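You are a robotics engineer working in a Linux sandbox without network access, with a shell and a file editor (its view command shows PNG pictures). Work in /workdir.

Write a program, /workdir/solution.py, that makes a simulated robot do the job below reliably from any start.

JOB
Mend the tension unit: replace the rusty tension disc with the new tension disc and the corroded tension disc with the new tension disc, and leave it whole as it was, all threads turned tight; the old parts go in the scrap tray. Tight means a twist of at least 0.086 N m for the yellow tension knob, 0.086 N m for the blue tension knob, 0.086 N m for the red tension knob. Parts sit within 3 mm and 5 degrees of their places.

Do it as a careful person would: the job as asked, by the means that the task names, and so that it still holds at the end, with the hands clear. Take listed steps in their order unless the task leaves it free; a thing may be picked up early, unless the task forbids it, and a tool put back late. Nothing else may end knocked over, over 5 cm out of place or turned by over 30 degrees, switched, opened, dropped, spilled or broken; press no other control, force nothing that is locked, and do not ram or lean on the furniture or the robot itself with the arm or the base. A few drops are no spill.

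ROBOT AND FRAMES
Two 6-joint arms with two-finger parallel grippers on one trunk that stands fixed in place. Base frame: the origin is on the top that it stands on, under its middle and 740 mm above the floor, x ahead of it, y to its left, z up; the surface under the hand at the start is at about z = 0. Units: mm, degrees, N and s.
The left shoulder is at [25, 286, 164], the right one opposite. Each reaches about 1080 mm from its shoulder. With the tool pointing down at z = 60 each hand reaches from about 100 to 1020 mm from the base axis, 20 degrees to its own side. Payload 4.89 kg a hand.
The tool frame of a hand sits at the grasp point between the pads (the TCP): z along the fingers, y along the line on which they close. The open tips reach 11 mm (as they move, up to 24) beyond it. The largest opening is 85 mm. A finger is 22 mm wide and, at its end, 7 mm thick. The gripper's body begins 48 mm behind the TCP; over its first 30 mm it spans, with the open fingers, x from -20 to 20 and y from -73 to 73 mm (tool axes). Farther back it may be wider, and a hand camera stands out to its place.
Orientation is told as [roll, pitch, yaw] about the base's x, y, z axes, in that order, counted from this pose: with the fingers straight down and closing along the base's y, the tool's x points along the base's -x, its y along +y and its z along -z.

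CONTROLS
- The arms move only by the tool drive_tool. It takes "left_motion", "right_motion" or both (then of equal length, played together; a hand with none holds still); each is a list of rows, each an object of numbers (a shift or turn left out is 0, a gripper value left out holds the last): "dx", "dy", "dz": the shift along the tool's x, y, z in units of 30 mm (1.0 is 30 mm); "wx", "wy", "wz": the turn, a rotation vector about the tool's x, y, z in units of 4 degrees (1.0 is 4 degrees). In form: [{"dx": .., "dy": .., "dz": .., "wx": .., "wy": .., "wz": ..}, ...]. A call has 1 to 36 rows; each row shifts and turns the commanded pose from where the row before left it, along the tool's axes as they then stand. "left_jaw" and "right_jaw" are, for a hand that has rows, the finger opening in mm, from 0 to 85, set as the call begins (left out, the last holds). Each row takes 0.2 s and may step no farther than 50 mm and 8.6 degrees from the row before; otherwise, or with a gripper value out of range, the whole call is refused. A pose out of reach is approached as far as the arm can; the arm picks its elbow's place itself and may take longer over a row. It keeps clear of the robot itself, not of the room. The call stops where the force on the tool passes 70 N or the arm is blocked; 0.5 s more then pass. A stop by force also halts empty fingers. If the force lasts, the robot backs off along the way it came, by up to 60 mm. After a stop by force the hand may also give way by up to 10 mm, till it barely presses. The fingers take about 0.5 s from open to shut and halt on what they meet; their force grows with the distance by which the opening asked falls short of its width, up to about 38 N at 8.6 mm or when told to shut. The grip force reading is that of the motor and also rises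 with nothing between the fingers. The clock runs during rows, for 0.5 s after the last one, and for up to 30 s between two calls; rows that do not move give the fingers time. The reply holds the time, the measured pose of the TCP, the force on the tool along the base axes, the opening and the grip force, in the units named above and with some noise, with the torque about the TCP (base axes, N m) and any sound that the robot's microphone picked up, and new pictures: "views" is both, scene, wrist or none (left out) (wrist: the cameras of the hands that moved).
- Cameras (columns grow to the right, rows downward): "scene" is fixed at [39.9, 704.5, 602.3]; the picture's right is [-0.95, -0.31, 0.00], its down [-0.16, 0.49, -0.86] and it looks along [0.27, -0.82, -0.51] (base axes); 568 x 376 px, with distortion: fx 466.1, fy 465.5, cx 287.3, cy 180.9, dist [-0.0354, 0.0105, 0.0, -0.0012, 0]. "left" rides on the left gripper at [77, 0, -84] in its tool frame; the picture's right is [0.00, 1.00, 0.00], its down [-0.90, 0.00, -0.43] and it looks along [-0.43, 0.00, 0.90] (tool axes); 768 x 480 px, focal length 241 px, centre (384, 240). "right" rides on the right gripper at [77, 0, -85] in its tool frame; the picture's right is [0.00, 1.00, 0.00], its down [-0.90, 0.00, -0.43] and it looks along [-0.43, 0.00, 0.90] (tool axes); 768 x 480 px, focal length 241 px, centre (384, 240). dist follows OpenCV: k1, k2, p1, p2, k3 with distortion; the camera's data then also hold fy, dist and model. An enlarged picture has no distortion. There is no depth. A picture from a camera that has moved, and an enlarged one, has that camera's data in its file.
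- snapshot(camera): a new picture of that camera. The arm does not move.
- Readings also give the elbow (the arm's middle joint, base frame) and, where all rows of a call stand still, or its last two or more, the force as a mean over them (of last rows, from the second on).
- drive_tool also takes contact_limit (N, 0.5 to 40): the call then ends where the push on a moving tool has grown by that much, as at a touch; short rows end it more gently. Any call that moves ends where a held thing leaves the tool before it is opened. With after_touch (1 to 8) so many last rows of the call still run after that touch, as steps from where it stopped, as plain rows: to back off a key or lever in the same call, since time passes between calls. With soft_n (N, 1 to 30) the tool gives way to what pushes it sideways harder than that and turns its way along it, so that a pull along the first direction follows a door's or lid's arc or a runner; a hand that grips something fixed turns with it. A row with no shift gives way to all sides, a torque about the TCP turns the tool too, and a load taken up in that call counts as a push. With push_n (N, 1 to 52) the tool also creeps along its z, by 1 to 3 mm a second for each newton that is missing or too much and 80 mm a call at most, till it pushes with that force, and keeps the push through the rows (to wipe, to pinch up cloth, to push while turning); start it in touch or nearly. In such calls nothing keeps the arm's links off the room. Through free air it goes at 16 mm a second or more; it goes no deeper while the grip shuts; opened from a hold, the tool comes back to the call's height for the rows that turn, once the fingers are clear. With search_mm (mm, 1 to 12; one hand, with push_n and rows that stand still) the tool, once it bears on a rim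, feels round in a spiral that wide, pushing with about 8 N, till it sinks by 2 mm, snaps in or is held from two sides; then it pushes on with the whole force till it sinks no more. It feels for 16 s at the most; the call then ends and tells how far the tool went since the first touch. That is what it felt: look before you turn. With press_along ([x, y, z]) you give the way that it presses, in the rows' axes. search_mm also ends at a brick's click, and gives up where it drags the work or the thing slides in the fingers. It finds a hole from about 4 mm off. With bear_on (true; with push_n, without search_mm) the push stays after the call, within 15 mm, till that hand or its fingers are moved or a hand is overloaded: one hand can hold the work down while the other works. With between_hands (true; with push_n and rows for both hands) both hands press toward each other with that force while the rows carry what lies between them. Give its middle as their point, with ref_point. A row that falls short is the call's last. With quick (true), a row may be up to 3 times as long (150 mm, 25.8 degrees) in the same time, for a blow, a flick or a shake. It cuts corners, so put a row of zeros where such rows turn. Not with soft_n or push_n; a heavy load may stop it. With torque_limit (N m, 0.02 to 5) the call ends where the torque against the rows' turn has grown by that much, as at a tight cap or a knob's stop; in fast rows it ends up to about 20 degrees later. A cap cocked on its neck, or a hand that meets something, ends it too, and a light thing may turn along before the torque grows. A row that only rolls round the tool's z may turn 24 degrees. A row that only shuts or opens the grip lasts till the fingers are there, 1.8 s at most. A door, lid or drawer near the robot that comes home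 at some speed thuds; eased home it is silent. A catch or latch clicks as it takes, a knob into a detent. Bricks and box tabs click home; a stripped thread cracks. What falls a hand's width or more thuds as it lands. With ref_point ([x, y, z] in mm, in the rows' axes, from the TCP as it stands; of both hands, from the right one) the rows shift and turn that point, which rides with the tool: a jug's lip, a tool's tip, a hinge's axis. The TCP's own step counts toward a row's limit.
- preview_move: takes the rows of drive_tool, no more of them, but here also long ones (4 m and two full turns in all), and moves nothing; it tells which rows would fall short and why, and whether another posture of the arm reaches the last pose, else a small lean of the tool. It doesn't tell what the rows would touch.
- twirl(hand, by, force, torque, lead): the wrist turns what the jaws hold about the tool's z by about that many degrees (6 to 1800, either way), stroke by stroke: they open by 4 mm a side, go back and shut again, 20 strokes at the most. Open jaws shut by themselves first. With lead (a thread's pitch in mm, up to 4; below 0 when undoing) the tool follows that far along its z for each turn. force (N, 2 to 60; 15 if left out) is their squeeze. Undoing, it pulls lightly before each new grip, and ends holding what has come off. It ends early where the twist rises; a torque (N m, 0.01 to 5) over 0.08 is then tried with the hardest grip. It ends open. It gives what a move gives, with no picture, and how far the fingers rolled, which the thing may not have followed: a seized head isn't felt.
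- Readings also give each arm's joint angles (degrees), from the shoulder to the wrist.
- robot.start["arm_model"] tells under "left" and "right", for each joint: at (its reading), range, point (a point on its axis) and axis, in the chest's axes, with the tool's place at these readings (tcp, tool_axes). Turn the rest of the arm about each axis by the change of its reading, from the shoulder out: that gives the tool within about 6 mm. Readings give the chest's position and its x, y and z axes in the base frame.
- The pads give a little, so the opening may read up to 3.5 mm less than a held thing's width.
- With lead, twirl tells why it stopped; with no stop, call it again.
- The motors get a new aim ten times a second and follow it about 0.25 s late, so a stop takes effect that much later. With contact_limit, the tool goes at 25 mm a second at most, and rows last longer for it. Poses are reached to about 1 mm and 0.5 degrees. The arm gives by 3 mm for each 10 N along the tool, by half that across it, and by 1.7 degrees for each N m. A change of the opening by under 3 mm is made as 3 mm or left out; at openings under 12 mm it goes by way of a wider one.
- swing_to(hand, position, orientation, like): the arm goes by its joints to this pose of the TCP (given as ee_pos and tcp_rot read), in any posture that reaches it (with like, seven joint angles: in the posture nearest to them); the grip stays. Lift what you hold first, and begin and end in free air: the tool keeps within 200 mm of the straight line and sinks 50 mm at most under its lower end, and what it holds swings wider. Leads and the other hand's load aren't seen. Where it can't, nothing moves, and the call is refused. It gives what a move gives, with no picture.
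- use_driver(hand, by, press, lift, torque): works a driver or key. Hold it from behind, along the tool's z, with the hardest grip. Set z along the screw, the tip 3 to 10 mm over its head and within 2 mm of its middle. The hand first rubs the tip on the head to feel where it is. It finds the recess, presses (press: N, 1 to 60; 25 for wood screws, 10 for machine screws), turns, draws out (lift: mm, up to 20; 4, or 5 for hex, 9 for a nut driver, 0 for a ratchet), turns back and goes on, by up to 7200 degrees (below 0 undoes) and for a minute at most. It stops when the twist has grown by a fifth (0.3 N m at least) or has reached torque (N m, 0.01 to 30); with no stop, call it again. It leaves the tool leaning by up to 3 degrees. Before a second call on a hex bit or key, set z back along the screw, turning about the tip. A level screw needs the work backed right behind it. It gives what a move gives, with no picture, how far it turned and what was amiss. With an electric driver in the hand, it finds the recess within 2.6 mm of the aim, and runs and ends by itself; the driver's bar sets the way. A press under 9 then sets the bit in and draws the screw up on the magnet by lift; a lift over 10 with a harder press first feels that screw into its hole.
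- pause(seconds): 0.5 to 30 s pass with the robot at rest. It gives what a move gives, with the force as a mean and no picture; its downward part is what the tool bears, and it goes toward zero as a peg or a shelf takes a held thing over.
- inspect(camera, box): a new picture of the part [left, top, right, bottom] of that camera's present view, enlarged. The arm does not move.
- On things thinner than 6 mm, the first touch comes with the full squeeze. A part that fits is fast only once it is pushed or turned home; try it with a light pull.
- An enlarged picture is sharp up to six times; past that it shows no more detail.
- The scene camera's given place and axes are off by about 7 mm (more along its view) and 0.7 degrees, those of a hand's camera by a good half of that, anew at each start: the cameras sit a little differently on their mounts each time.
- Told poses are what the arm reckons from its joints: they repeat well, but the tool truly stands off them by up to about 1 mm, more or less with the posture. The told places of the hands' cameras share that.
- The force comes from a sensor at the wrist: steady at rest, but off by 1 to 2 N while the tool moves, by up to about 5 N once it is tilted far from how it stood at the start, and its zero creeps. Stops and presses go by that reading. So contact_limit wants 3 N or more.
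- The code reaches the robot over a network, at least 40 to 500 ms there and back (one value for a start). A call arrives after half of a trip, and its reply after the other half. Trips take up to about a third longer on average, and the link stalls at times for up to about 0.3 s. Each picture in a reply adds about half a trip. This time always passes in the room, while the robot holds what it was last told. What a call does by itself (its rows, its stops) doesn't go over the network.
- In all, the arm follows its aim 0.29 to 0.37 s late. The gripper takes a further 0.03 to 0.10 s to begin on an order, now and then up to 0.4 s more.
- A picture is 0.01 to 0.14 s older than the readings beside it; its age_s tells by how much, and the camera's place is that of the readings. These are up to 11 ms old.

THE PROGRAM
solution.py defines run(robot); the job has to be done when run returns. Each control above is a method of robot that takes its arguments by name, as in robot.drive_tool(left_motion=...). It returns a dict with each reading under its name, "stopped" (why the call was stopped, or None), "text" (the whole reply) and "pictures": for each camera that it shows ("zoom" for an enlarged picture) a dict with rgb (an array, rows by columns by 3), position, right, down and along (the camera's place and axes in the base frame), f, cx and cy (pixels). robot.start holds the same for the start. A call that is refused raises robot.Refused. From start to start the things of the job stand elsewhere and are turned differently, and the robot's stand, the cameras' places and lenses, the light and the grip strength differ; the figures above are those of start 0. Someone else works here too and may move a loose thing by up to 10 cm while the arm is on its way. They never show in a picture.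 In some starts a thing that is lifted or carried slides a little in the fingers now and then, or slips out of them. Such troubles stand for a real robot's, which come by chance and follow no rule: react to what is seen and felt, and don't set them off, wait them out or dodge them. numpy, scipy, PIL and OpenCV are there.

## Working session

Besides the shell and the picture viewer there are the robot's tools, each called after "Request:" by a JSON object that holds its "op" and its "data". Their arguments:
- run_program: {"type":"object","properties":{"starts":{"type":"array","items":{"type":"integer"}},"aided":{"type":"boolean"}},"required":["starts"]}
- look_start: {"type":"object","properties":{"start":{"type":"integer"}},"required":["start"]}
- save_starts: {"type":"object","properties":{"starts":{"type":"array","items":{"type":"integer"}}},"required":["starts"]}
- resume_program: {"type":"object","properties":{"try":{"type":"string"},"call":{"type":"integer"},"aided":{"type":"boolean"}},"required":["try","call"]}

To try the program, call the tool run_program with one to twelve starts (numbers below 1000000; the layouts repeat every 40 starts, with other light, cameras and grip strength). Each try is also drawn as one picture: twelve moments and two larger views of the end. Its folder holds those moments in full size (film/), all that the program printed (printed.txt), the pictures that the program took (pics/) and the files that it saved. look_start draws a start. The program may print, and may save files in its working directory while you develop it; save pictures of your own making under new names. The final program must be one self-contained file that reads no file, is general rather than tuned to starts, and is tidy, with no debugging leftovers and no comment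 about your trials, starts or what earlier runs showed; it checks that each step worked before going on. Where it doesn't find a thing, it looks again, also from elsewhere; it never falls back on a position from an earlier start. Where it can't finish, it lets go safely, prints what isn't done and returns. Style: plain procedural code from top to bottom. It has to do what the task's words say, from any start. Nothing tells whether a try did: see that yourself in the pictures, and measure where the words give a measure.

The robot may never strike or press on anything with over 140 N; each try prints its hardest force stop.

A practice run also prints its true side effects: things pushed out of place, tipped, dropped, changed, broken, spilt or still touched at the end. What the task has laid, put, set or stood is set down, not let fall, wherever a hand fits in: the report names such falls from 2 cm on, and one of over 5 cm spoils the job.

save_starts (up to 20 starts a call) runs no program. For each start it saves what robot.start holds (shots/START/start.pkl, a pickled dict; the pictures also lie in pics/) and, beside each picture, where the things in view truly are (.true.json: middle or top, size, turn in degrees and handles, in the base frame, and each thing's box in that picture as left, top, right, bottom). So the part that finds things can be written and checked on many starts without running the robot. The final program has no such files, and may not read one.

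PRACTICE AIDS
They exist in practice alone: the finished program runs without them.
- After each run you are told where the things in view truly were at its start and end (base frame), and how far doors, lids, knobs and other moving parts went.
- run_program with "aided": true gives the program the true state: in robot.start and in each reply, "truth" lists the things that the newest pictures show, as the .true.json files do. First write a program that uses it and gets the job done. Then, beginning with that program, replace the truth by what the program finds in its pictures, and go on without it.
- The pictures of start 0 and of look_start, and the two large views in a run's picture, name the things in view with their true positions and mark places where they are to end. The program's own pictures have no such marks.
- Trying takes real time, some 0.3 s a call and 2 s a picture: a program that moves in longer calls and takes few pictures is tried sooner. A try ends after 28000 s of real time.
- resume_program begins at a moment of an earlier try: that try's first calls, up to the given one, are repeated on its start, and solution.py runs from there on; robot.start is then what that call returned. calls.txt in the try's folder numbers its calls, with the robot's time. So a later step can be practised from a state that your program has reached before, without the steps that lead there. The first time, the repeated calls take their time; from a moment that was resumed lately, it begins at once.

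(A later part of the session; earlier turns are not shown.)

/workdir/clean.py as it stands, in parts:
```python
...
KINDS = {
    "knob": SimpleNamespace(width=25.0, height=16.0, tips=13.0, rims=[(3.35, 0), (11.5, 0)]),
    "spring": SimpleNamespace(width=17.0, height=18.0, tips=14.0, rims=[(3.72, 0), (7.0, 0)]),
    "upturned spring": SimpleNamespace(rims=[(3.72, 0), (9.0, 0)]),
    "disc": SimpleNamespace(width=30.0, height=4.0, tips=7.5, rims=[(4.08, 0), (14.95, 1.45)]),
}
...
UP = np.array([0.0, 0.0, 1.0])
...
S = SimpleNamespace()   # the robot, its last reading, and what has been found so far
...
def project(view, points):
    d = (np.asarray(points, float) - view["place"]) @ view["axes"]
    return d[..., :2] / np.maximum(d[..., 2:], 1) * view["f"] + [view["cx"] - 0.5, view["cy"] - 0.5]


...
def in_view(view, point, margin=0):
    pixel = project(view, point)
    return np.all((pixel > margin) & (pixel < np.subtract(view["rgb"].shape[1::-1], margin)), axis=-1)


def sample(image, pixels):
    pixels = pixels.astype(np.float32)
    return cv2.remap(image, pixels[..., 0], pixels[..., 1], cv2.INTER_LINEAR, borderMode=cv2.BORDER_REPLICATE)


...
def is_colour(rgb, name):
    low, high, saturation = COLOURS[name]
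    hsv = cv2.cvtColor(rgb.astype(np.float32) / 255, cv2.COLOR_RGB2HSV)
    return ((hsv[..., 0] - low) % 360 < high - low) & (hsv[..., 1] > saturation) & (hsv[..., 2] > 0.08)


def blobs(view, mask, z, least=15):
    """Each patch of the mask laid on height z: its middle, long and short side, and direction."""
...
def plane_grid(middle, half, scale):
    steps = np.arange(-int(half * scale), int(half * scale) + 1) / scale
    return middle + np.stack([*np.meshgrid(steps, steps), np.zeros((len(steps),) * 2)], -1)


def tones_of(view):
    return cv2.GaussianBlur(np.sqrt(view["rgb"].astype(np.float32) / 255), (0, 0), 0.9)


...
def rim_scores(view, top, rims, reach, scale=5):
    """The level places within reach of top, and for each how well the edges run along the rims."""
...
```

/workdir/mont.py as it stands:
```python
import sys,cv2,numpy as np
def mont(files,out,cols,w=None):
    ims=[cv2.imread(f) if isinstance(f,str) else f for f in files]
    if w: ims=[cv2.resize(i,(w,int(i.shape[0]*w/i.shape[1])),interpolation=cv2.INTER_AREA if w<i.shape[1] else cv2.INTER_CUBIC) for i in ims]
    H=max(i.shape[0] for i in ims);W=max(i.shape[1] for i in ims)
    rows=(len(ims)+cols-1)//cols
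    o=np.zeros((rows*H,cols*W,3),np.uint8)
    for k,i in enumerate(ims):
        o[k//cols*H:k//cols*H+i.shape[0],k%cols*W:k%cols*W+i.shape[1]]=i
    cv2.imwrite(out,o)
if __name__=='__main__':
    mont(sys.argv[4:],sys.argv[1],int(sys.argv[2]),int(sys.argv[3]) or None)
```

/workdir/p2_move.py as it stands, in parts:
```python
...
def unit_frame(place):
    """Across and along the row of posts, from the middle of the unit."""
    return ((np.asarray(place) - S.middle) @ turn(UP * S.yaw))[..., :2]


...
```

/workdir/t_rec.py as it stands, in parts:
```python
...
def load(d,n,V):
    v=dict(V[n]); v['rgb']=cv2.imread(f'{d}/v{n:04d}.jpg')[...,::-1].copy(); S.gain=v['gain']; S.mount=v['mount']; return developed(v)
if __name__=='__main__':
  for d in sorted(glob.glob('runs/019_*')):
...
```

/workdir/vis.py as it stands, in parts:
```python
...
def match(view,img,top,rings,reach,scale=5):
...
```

View /workdir/v/a.png

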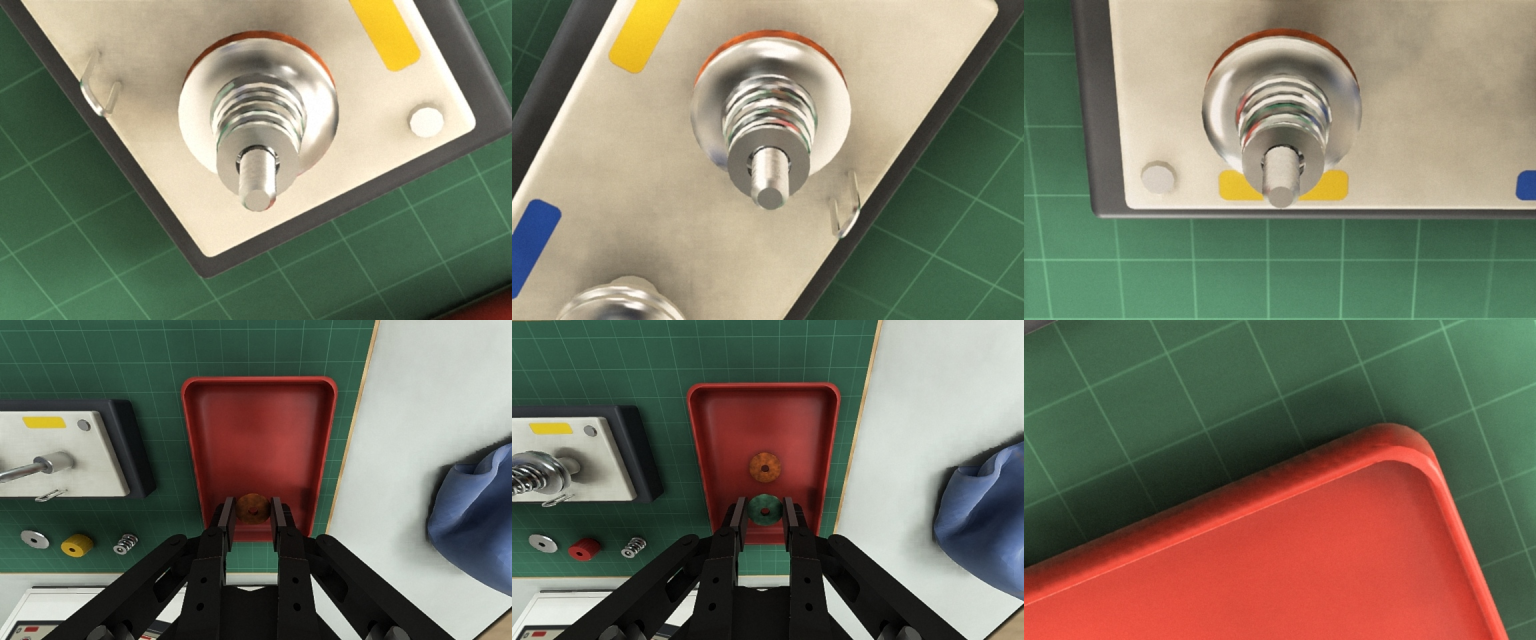

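```bash
cd /workdir; cat > t_drops.py <<'E'
import re,sys,glob,pickle,numpy as np
def truthname(n):
    return 'tension spring' if 'spring' in n else n.split()[0]+' tension knob' if 'knob' in n else n.split()[0]+' tension disc' if n.split()[0] in('rusty','corroded') else 'tension disc'
for d in sorted(glob.glob(f'runs/{sys.argv[1]}_start*'),key=lambda d:int(d.split('start')[1])):
    L=[l.strip() for l in open(d+'/log.txt')]
    try: V=pickle.load(open(d+'/views.pkl','rb'))
    except Exception: V={}
    for i,l in enumerate(L):
        m=re.match(r'''! (\w+) Lost\(.the (.*) has slipped''',l)
        if not m or re.match(r'! \w+ Lost',L[i-1]): continue
        forced=[x for x in L[i-3:i] if x.startswith('FORCED')]
        dot=[x for x in L[i-2:i] if x.startswith('.')]
        n=int(re.search(r'#(\d+)',dot[-1]).group(1)) if dot else 0
        res='?';k=0
        for x in L[i+1:]:
            if x.startswith('> pinpoint'): k+=1
            if x.startswith('> pick') or x.startswith('! find_again'): res=re.sub(r'.*top=(\[.*?\]), axis=(\[.*?\]).*',r'\1\2',x)[:50].replace(' ',''); break
        tr=''
        if res.startswith('['):
            top=np.array(eval(res.split(']')[0]+']')); 
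            c=[t for v in sorted(V) if v>n for t in (V[v]['truth'] or []) if t['name']==truthname(m.group(2)) and v<n+40]
            if c:
                t=min(c,key=lambda t:np.linalg.norm(np.subtract(t['centre'],top))); tr='%s t%d'%(str([int(a) for a in t['centre']]).replace(' ',''),t.get('tilt',-1))
        print(d.split('start')[1].ljust(3),('F'+forced[0].split('[')[1].replace(' ','',1).replace(']','')) if forced else 'REAL '+(dot[-1].split('[')[1].split(']')[0] if dot else ''),m.group(1)[:5],m.group(2).replace(" post's",'')[-14:],'#%d'%n,'k%d'%k,res,tr)
E
python3 t_drops.py 020
```

```text
1   REAL 395.2, 24.9, 67.2 threa low upper disc #238 k1 [408.49,22.98,13.22][0.0,0.0,1.0] [408,23,11] t0
1   F75.65. 89.7 threa yellow knob #317 k1 [395.79,25.28,25.45][-0.02,0.01,1.0] [395,25,17] t0
1   F-0. -65. 123.7 park red spring #481 k1 [320.25,-104.92,79.05][0.0,0.0,1.0] [320,-106,70] t0
1   F 82. -118. 66.5 threa new disc #559 k1 [402.38,-154.89,13.72][0.0,-0.0,1.0] [402,-155,11] t0
1   REAL 402.2, -155.4, 67.6 threa new disc #575 k1 [402.73,-154.73,13.56][0.0,-0.0,1.0] [403,-155,11] t0
1   F74. -65. 123.6 threa red knob #676 k1 [394.26,-105.05,25.51][-0.02,0.01,1.0] [394,-105,17] t0
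2   F31.65. 134.8 park yellow knob #130 k1 [351.59,123.5,55.92][-0.02,0.0,1.0] [351,124,47] t0
2   F87.63. 67.6 park yellow spring #173 k1 [408.02,122.13,27.45][-0.0,0.01,1.0] [407,123,18] t0
2   F100. -170. 49.8 threa new disc #261 k1 [419.43,-110.48,26.06][0.0,-0.01,1.0] [419,-110,23] t0
2   REAL 414.9, 58.0, 67.8 threa low upper disc #307 k1 [424.88,21.95,14.06][0.01,0.0,1.0] [424,23,11] t0
2   REAL 320.1, 124.8, 93.4 threa low upper disc #329 k1 [320.57,124.59,61.44][0.0,0.0,1.0] [320,126,59] t0
2   F75.65. 89.9 threa yellow spring #376 k1 [395.3,123.9,27.43][-0.0,0.01,1.0] [394,124,18] t0
2   F-0. -65. 136.2 park red spring #566 k4 [315.73,219.44,27.35][-0.0,-1.0,-0.0] [320,125,70] t0
2   REAL 246.2, 273.6, 38.0 tip_o red spring #814 k1 [364.34,225.97,27.35][-1.0,0.02,-0.0] [320,125,70] t0
3   F46.65. 135.4 park yellow spring #150 k1 [429.92,125.04,27.26][0.01,-0.0,1.0] [430,125,18] t0
3   F76.65. 67.2 park low upper disc #184 k1 [395.52,122.82,13.33][0.0,0.0,1.0] [395,123,11] t0
3   F82.-1. 67.2 threa new disc #248 k1 [402.36,61.01,12.86][0.0,0.01,1.0] [402,61,11] t0
3   F75. -65. 134.9 park red spring #462 k1 [395.53,-5.21,27.13][0.01,0.0,1.0] [395,-5,18] t0
4   F76.65. 102.5 park low upper disc #161 k1 [344.42,23.8,13.46][0.01,0.01,1.0] [345,24,11] t0
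4   F114.-57. 55.6 threa low upper disc #253 k1 [382.69,-98.23,13.6][0.01,-0.0,1.0] [383,-98,11] t0
4   F74.65. 89.5 threa yellow spring #301 k1 [344.47,24.09,27.22][0.01,0.01,1.0] [345,24,18] t0
4   F 6. -66. 135.2 park red knob #471 k1 [363.87,-93.4,25.52][-0.01,0.0,1.0] [364,-93,17] t0
4   F-0. -66. 111.9 park red spring #508 k1 [269.45,-105.84,79.05][0.0,0.0,1.0] [270,-106,70] t0
4   F-0. -66. 135.6 scrap corroded disc #566 k2 [269.45,-105.84,57.05][0.0,0.0,1.0] [270,-106,55] t0
4   F97.12. 66.9 threa red spring #686 k1 [325.31,-6.02,27.27][-0.0,-0.01,-1.0] [326,-6,18] t180
6   F34.65. 135.6 park yellow knob #137 k1 [298.39,86.76,26.26][0.04,-0.05,1.0] [299,86,17] t180
6   F0. 64. 101.4 park yellow spring #171 k1 [219.19,75.41,79.65][0.0,0.0,1.0] [219,74,70] t0
6   F75.65. 113.0 park low upper disc #213 k1 [293.72,75.5,13.61][0.0,0.0,1.0] [294,75,11] t0
6   F61.64. 134.6 scrap rusty disc #252 k1 [279.18,81.68,14.38][0.0,-0.0,1.0] [280,81,11] t0
6   F88.20. 67.5 threa yellow spring #352 k1 [307.64,30.06,27.53][0.0,0.0,1.0] [308,30,18] t0
6   F75.65. 112.8 threa yellow knob #404 k1 [292.93,66.48,25.9][0.04,-0.04,1.0] [294,66,17] t180
8   F0. 65. 125.6 park yellow knob #133 k1 [218.92,75.26,101.44][0.0,0.0,1.0] [220,75,93] t0
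8   F-0.65. 135.5 park yellow spring #165 k1 [193.73,170.31,27.15][-0.01,-1.0,-0.0] [219,75,70] t0
9   F75.65. 122.6 park yellow spring #141 k1 [395.55,170.44,26.85][-0.0,0.0,1.0] [396,171,18] t0
9   F99.61. 65.9 threa low upper disc #244 k1 [418.74,168.87,12.6][0.01,0.0,1.0] [419,169,11] t0
9   F75.66. 100.0 threa yellow spring #299 k1 [394.44,175.07,26.78][0.0,0.01,1.0] [395,176,18] t0
9   F60. -65. 134.5 park red spring #472 k1 [380.78,44.79,26.12][0.0,0.01,1.0] [381,45,18] t0
9   F30. -65. 134.6 park red upper disc #509 k1 [351.96,44.54,42.72][-0.0,-0.0,1.0] [352,45,41] t0
9   F75. -65. 122.3 scrap corroded disc #552 k1 [395.13,44.14,12.49][0.01,-0.0,1.0] [395,45,11] t0
10  F0. 65. 112.1 park yellow spring #157 k3 [195.23,219.24,26.95][-0.0,-1.0,-0.0] [220,125,70] t0
11  F15.65. 134.8 park low upper disc #168 k1 !find_againTrouble("theyellowpost'supperdisc 
12  F75.65. 67.4 park yellow spring #154 k1 [295.29,74.36,27.48][0.0,0.0,1.0] [295,74,18] t0
12  F45.65. 135.2 scrap rusty disc #209 k1 [284.32,74.27,14.08][0.0,-0.0,1.0] [284,74,11] t180
12  F14.65. 135.4 threa low upper disc #279 k3 !find_againTrouble("theyellowpost'supperdisc 
14  F-0.65. 135.1 park yellow spring #147 k1 [355.77,219.95,27.14][-0.0,-1.0,-0.0] [321,125,70] t0
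20  F32.65. 134.9 park yellow knob #131 k1 [301.52,-22.67,55.36][-0.01,-0.01,1.0] [302,-23,47] t0
20  F75.65. 112.8 park yellow spring #170 k1 [344.72,-26.73,27.1][-0.01,0.01,1.0] [344,-27,18] t0
20  F114.-58. 56.8 threa yellow spring #306 k1 [384.21,-147.57,27.19][0.0,-0.01,1.0] [384,-148,18] t0
20  F75. -66. 67.3 park red spring #492 k1 [345.83,-154.16,27.04][-0.01,-0.0,1.0] [346,-154,18] t0
20  F74. -65. 78.6 scrap corroded disc #551 k1 [345.39,-154.93,13.23][0.0,-0.0,1.0] [345,-155,11] t0
```

```bash
cd /workdir; python3 - <<'E'
import re,glob,numpy as np,pickle
# slides in the hand
for d in sorted(glob.glob('runs/020_start*')+glob.glob('runs/016_start*')):
    L=open(d+'/log.txt').read().split('\n'); o=[]
    for i,l in enumerate(L):
        if '> look_in_hand' in l:
            m=re.search(r'locate\(view#\d+, (\w+), (\[.*?\]).* = \{top=(\[.*?\]), axis=(\[.*?\])',L[i+1])
            if m:
                dz=eval(m.group(3))[2]-eval(m.group(2))[2]; lean=np.degrees(np.hypot(*eval(m.group(4))[:2]))
                if abs(dz)>1.6 or lean>3: o.append('%s %.1f/%d'%(m.group(1),dz,lean))
            else: o.append('unseen')
    if o: print(d[5:],o)
for s,nm in((11,0),(12,0)):
    V=pickle.load(open(f'runs/020_start{s}/views.pkl','rb'))
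    print(s,[(n,[ (t['centre'],t.get('tilt')) for t in V[n]['truth'] if t['name']=='tension disc' and t['centre'][2]<9]) for n in sorted(V)[-14:] if any(t['name']=='tension disc' and t['centre'][2]<9 for t in V[n]['truth'])])
E
awk '/FORCED DROP yellow post.s spring/{f=1} f' runs/020_start4/log.txt | grep -v "locate(" | sed -e 's/^ *//' -e 's/, offset=[^}]*}/}/' | cut -c1-150 | sed -n 9,16p; grep -A6 "FORCED DROP yellow knob" runs/020_start6/log.txt | grep -o "places_like() .*"; grep "locate(.*knob" runs/020_start6/log.txt | tail -9 | cut -c1-190
```

```text
016_start13 ['spring -3.1/0']
020_start20 ['disc -2.5/5']
020_start4 ['disc -2.3/4']
020_start6 ['knob -3.6/9', 'knob -0.0/9', 'knob 0.2/9', 'knob 0.1/9', 'knob 0.1/9']
11 [(170, [([424.0, 121.0, 2.0], 0)]), (172, [([424.0, 121.0, 2.0], 0)]), (173, [([424.0, 121.0, 2.0], 0)]), (175, [([424.0, 121.0, 2.0], 0)]), (176, [([424.0, 121.0, 2.0], 0)]), (178, [([424.0, 121.0, 2.0], 0)]), (179, [([424.0, 121.0, 2.0], 0)]), (181, [([424.0, 121.0, 2.0], 0)]), (182, [([424.0, 121.0, 2.0], 0)]), (185, [([424.0, 121.0, 2.0], 0)]), (187, [([424.0, 121.0, 2.0], 0)])]
12 [(289, [([409.0, 96.0, 7.0], 23)]), (291, [([409.0, 96.0, 7.0], 23)]), (293, [([409.0, 96.0, 7.0], 23)]), (295, [([409.0, 96.0, 7.0], 23)]), (296, [([409.0, 96.0, 7.0], 23)]), (298, [([409.0, 96.0, 7.0], 23)]), (299, [([409.0, 96.0, 7.0], 23)]), (301, [([409.0, 96.0, 7.0], 23)]), (302, [([409.0, 96.0, 7.0], 23)]), (304, [([409.0, 96.0, 7.0], 23)]), (305, [([409.0, 96.0, 7.0], 23)]), (308, [([409.0, 96.0, 7.0], 23)]), (310, [([409.0, 96.0, 7.0], 23)]), (312, [([409.0, 96.0, 7.0], 23)])]
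> pick({name=yellow post's spring, top=[344.47, 24.09, 27.22], axis=[0.01, 0.01, 1.0]}) t=465.1
roomiest_roll({name=yellow post's spring, top=[344.47, 24.09, 27.22], axis=[0.01, 0.01, 1.0]}, 37.210, []) = 0
. #317 t=480.5 [344.2, 24.4, 37.2] [0.0, -0.1, 0.0] F [0.1, 0.3, 1.3] gap 8.7 
. #318 t=482.0 [344.2, 24.4, 37.2] [0.0, -0.1, 0.0] F [0.0, 0.1, 1.0] gap 28.1 
! pick Lost("the yellow post's spring could not be gripped")
> find_again({name=yellow post's spring, top=[344.47, 24.09, 27.22], axis=[0.01, 0.01, 1.0]}) t=482.0
> places_like({name=yellow post's spring, top=[344.47, 24.09, 27.22], axis=[0.01, 0.01, 1.0]}, [344.47, 24.09, 9.24], 120, 128) t=486.2
places_like() = [[399.27, 16.89, 27.24], [342.87, 120.09, 27.24], [327.67, 119.69, 27.24]]
places_like() = [[292.19, 86.06, 37.54]]
places_like() = [[289.0, 67.28, 37.54]]
      locate(view#158, knob, [332.27, 10.74, 25.54], 10) = {top=[332.69, 10.83, 25.54], axis=[-0.0, -0.0, 1.0], seen=0.589, score=0.518}
    locate(view#392, knob, [332.69, 10.83, 25.54], 10) = {top=[332.62, 10.88, 25.54], axis=[-0.0, -0.0, 1.0], seen=0.625, score=0.536}
      locate(view#409, knob, [289.0, 67.28, 37.54], 10, [-8, -4, 0, 4, 8]) = {top=[292.7, 66.17, 26.95], axis=[0.01, 0.06, 1.0], seen=0.620, score=0.653}
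      locate(view#411, knob, [289.0, 67.28, 37.54], 10, [-8, -4, 0, 4, 8]) = {top=[292.25, 67.86, 29.81], axis=[0.07, -0.14, 0.99], seen=0.646, score=0.661}
      locate(view#424, knob, [218.91, 74.98, 124.54], 10) = {top=[221.35, 75.44, 120.92], axis=[0.16, 0.0, 0.99], seen=0.573, score=0.525}
      locate(view#434, knob, [221.35, 75.44, 120.92], 10) = {top=[221.4, 75.45, 120.87], axis=[0.16, 0.0, 0.99], seen=0.557, score=0.588}
      locate(view#444, knob, [221.4, 75.45, 120.87], 10) = {top=[221.23, 75.45, 121.07], axis=[0.16, 0.0, 0.99], seen=0.562, score=0.594}
      locate(view#452, knob, [221.23, 75.45, 121.07], 10) = {top=[221.2, 75.44, 121.13], axis=[0.16, 0.0, 0.99], seen=0.573, score=0.590}
      locate(view#460, knob, [221.2, 75.44, 121.13], 10) = {top=[221.15, 75.45, 121.2], axis=[0.16, 0.0, 0.99], seen=0.583, score=0.592}
```

```bash
cd /workdir; python3 - <<'E'
import re,glob,numpy as np,pickle
for d in ['runs/020_start%d'%s for s in (1,2,4,20,3,9)]+['runs/016_start13','runs/016_start7']:
    L=open(d+'/log.txt').read().split('\n'); o=[]
    for i,l in enumerate(L):
        if '> look_in_hand' in l:
            m=re.search(r'locate\(view#\d+, (\w+), (\[.*?\]).* = \{top=(\[.*?\]), axis=(\[.*?\])',L[i+1])
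            if m:
                dz=eval(m.group(3))[2]-eval(m.group(2))[2]; lean=np.degrees(np.hypot(*eval(m.group(4))[:2]))
                o.append('%s%.1f'%(m.group(1)[0],dz))
        if 'left the tool' in l: o.append('LOSS')
    print(d[5:],' '.join(o))
E
grep -B5 -A1 "left the tool" runs/020_start1/log.txt runs/020_start2/log.txt -h | sed -e 's/^ *//' -e 's/, offset=[^}]*}/}/' | grep "^\. \|pick" | cut -c1-140; d=runs/020_start6; python3 mont.py v/a.png 3 512 $d/v0409.jpg $d/v0424.jpg runs/020_start1/v0$(grep -A3 "> pinpoint(knob" runs/020_start1/log.txt | grep -o "view#[0-9]*" | head -1 | grep -o "[0-9]*$").jpg runs/020_start11/v0170.jpg runs/020_start12/v0296.jpg runs/020_start12/v0302.jpg
```

```text
020_start1 k-0.1 s0.1 d-0.2 d0.2 d-0.2 LOSS d-0.0 s0.4 k-0.1 k0.5 s0.8 d0.2 d0.1 LOSS d-0.5 d-0.1 s0.3 k-0.1
020_start2 k-0.3 s0.7 d-0.2 d0.2 d-1.2 LOSS d-1.0 LOSS d-0.5 s0.5 k0.3 k0.4
020_start4 k0.0 s0.5 d-0.3 d-2.3 d-0.4 d-0.6 s0.4 k0.2 k-0.1 s0.5 d0.0 d0.9 d0.0 d-0.4
020_start20 k0.2 s0.9 d-0.5 d-0.7 d-0.4 d-0.2 s1.0 k1.0 k0.4 s1.0 d-0.2 d0.5 d-2.5
020_start3 k0.2 s0.8 d0.4 d1.1 d0.5 d-0.1 s0.5 k0.5 k0.7 s0.7 d0.5 d1.0
020_start9 k-0.4 s-0.0 d-0.6 d-0.3 d-0.2 d-0.7 s0.0 k0.2 k-0.5 s0.7 d-0.2 d-0.1 d-0.7 d0.6 d-0.7
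016_start13 k0.7 s0.7 d0.4 d0.6 d0.2 d-0.0 s0.7 k0.4 k0.5 s0.5 d0.2 d0.2 d0.1 d0.3 s0.7 s-3.1 k0.6
016_start7 k-0.3 s0.3 d0.0 d0.1 d-0.0 d-0.1 s0.5 k0.2 k0.2 s0.1 d-0.0 d0.2 d0.0 d0.0 s0.5 k0.5
> pick({name=yellow post's upper disc, top=[431.72, 18.07, 13.15], axis=[0.0, 0.0, 1.0]}) t=341.7
. #236 t=358.5 [431.5, 18.4, 33.6] [0.1, -0.1, 20.2] F [0.8, -1.3, -0.1] gap 29.2 
. #238 t=361.3 [395.2, 24.9, 67.2] [-0.1, 0.2, 0.1] F [1.2, -0.3, -0.8] gap 21.2 ght hand): the held thing left the tool; the commanded pose
> pick({name=new disc, top=[402.38, -154.89, 13.72], axis=[0.0, -0.0, 1.0]}) t=930.2
. #574 t=945.8 [402.4, -155.4, 33.0] [-0.2, 0.1, 0.2] F [0.3, -0.6, 0.0] gap 29.5 
. #575 t=947.2 [402.2, -155.4, 67.6] [-0.2, 0.0, 0.2] F [1.0, -1.1, -0.3] gap 20.9 ght hand): the held thing left the tool; the commanded po
> pick({name=yellow post's upper disc, top=[431.74, 1.47, 13.35], axis=[0.0, 0.0, 1.0]}) t=507.9
. #305 t=531.3 [432.2, 1.4, 33.6] [-0.1, 0.0, -0.4] F [-0.4, -0.3, 0.7] gap 29.6 
. #307 t=534.6 [414.9, 58.0, 67.8] [-0.3, 0.0, -0.4] F [-0.2, -0.9, -0.1] gap 20.4 ght hand): the held thing left the tool; the commanded po
. #320 t=559.8 [425.2, 22.2, 33.4] [0.0, -0.1, 49.8] F [-0.5, -0.5, 0.5] gap 29.6 
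. #329 t=576.5 [320.1, 124.8, 93.4] [-0.1, -0.1, 0.1] F [-0.4, -0.7, 0.6] gap 18.5 ght hand): the held thing left the tool; the commanded po
```

View /workdir/v/a.png

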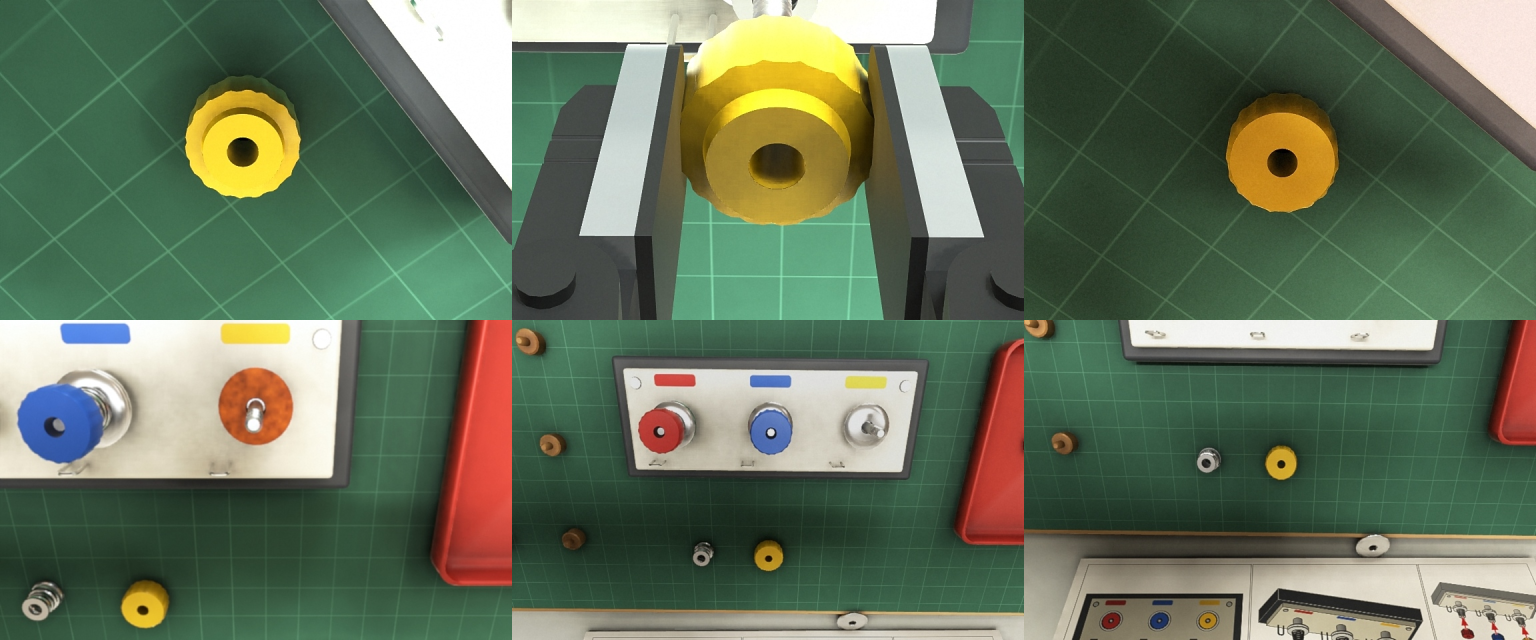

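```bash
cd /workdir; cat > t_r2.py <<'E'
from t_rec import *
def state(d,n):
    st=pickle.load(open(d+'/states.pkl','rb'))
    for k,v in pickle.loads(st[n]).items(): setattr(S,k,v)
if __name__=='__main__':
  # springs on posts
  for d in sorted(glob.glob('runs/020_*')):
    V=pickle.load(open(d+'/views.pkl','rb')); L=open(d+'/log.txt').read()
    for m in re.finditer(r'locate\(view#(\d+), (spring|disc), (\[.*?\]), 10, \[-8.* = (.*)',L):
        near=np.array(eval(m.group(3)))
        if near[2]>50 and (m.group(2)=='disc' or near[2]>70):
            v=load(d,int(m.group(1)),V); k=m.group(2)
            g,s=rim_scores(v,near,KINDS[k].rims,2)
            print(d[14:],k,m.group(1),'%.2f'%s.max(),re.sub(r'.*seen=(.....), score=(.....).*',r'seen \1 sc \2',m.group(4)),end=' | ')
    print()
  # unit base size
  d='runs/020_start12'; V=pickle.load(open(d+'/views.pkl','rb')); v=load(d,296,V); state(d,296)
  for z in (S.mat,S.plate-3):
    dark=ndimage.binary_opening(~is_colour(v['rgb'],'green'),iterations=3)
    for b in blobs(v,dark,z,20000): print(z,unit_frame(b.place).round(1),round(b.long,1),round(b.short,1))
E
python3 t_r2.py | grep -v '^$' | cut -c1-700
```

```text
1 spring 484 0.52 seen 0.656 sc 0.568 | 1 spring 486 0.48 seen 0.578 sc 0.521 | 
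10 spring 160 0.36 None | 10 spring 162 0.44 None | 10 spring 164 0.47 seen 0.521 sc 0.470 | 
11 disc 185 0.60 seen 0.693 sc 0.621 | 11 disc 187 0.58 seen 0.641 sc 0.587 | 
12 disc 282 0.49 seen 0.641 sc 0.533 | 12 disc 284 0.46 seen 0.536 sc 0.476 | 12 disc 308 0.53 seen 0.672 sc 0.556 | 12 disc 310 0.39 None | 12 disc 312 0.52 seen 0.781 sc 0.571 | 
2 disc 333 0.43 None | 2 disc 335 0.45 seen 0.641 sc 0.469 | 2 disc 337 0.61 seen 0.771 sc 0.616 | 
20 disc 609 0.04 None | 20 disc 611 0.23 None | 20 disc 613 0.12 None | 
3 disc 547 0.03 None | 3 disc 549 0.15 None | 3 disc 551 0.09 None | 
4 spring 511 0.51 seen 0.573 sc 0.524 | 4 spring 513 0.45 seen 0.552 sc 0.452 | 4 disc 590 0.56 seen 0.656 sc 0.585 | 4 disc 592 0.57 seen 0.797 sc 0.583 | 
6 spring 175 0.41 None | 6 spring 177 0.57 seen 0.630 sc 0.572 | 6 spring 179 0.46 seen 0.599 sc 0.462 | 
9.038888888888891 [192.4   1.2] 519.4 38.3
9.038888888888891 [2.3 0. ] 233.2 89.2
9.038888888888891 [ 32.2 177. ] 169.7 60.3
36.03888888888889 [173.8   0.8] 475.6 35.1
36.03888888888889 [-0.4 -0.3] 213.6 81.7
36.03888888888889 [ 27.  161.7] 155.4 55.2
```

```bash
cd /workdir; cat > t_r3.py <<'E'
from t_r2 import *
def field(view,grid,c):
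    flat = cv2.GaussianBlur(sample(tones_of(view), project(view, grid)), (0, 0), 0.8)
    edge = ((cv2.Sobel(flat, -1, 1, 0) / 8 + 1j * cv2.Sobel(flat, -1, 0, 1) / 8) ** 2).sum(-1)
    s = np.sqrt(np.abs(edge)); return edge / (s * (s + c) + 1e-9) * in_view(view, grid, 2), flat
def score(v,near):
    o=[]
    g=plane_grid(near,18,5)
    for c in (0.012,0.06):
        e,flat=field(v,g,c); o.append(np.abs(ndimage.gaussian_filter(e,25,mode='constant')).max())
    # band-pass energy: coils, 3 mm apart
    grey=flat.min(-1); band=ndimage.gaussian_filter(grey,2)-ndimage.gaussian_filter(grey,5)
    gx,gy=np.gradient(band); e=(gx+1j*gy)**2; s=np.sqrt(abs(e)); e=e/(s*(s+0.008)+1e-12)
    o.append(np.abs(ndimage.gaussian_filter(e,25,mode='constant')).max())
    return o
P=[];N=[]
for d in sorted(glob.glob('runs/019_*')):
    V=pickle.load(open(d+'/views.pkl','rb'))
    for c in pickle.load(open(d+'/cases.pkl','rb')):
        if c['hover'] and c['truth'][0]['tilt']==96:
            for n in c['hover']: P.append(score(load(d,n,V),np.array(c['truth'][0]['centre'])+UP*4))
for d in sorted(glob.glob('runs/020_*')):
    V=pickle.load(open(d+'/views.pkl','rb')); L=open(d+'/log.txt').read()
    for m in list(re.finditer(r'locate_lying\(view#(\d+), (\[.*?\])',L))[::3]:
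        N.append(score(load(d,int(m.group(1)),V),np.array(eval(m.group(2)))))
print(np.sort(P,0).T.round(2)); print(len(N),np.sort(N,0)[-8:].T.round(2))
E
python3 t_r3.py
```

```text
[[0.36 0.42 0.43 0.44 0.45 0.47 0.47 0.49 0.5 ]
 [0.27 0.3  0.32 0.33 0.33 0.34 0.35 0.35 0.35]
 [0.35 0.39 0.39 0.4  0.42 0.44 0.45 0.49 0.51]]
66 [[0.42 0.43 0.44 0.44 0.45 0.47 0.47 0.53]
 [0.21 0.21 0.21 0.21 0.21 0.21 0.22 0.26]
 [0.39 0.39 0.4  0.41 0.41 0.42 0.42 0.42]]
```

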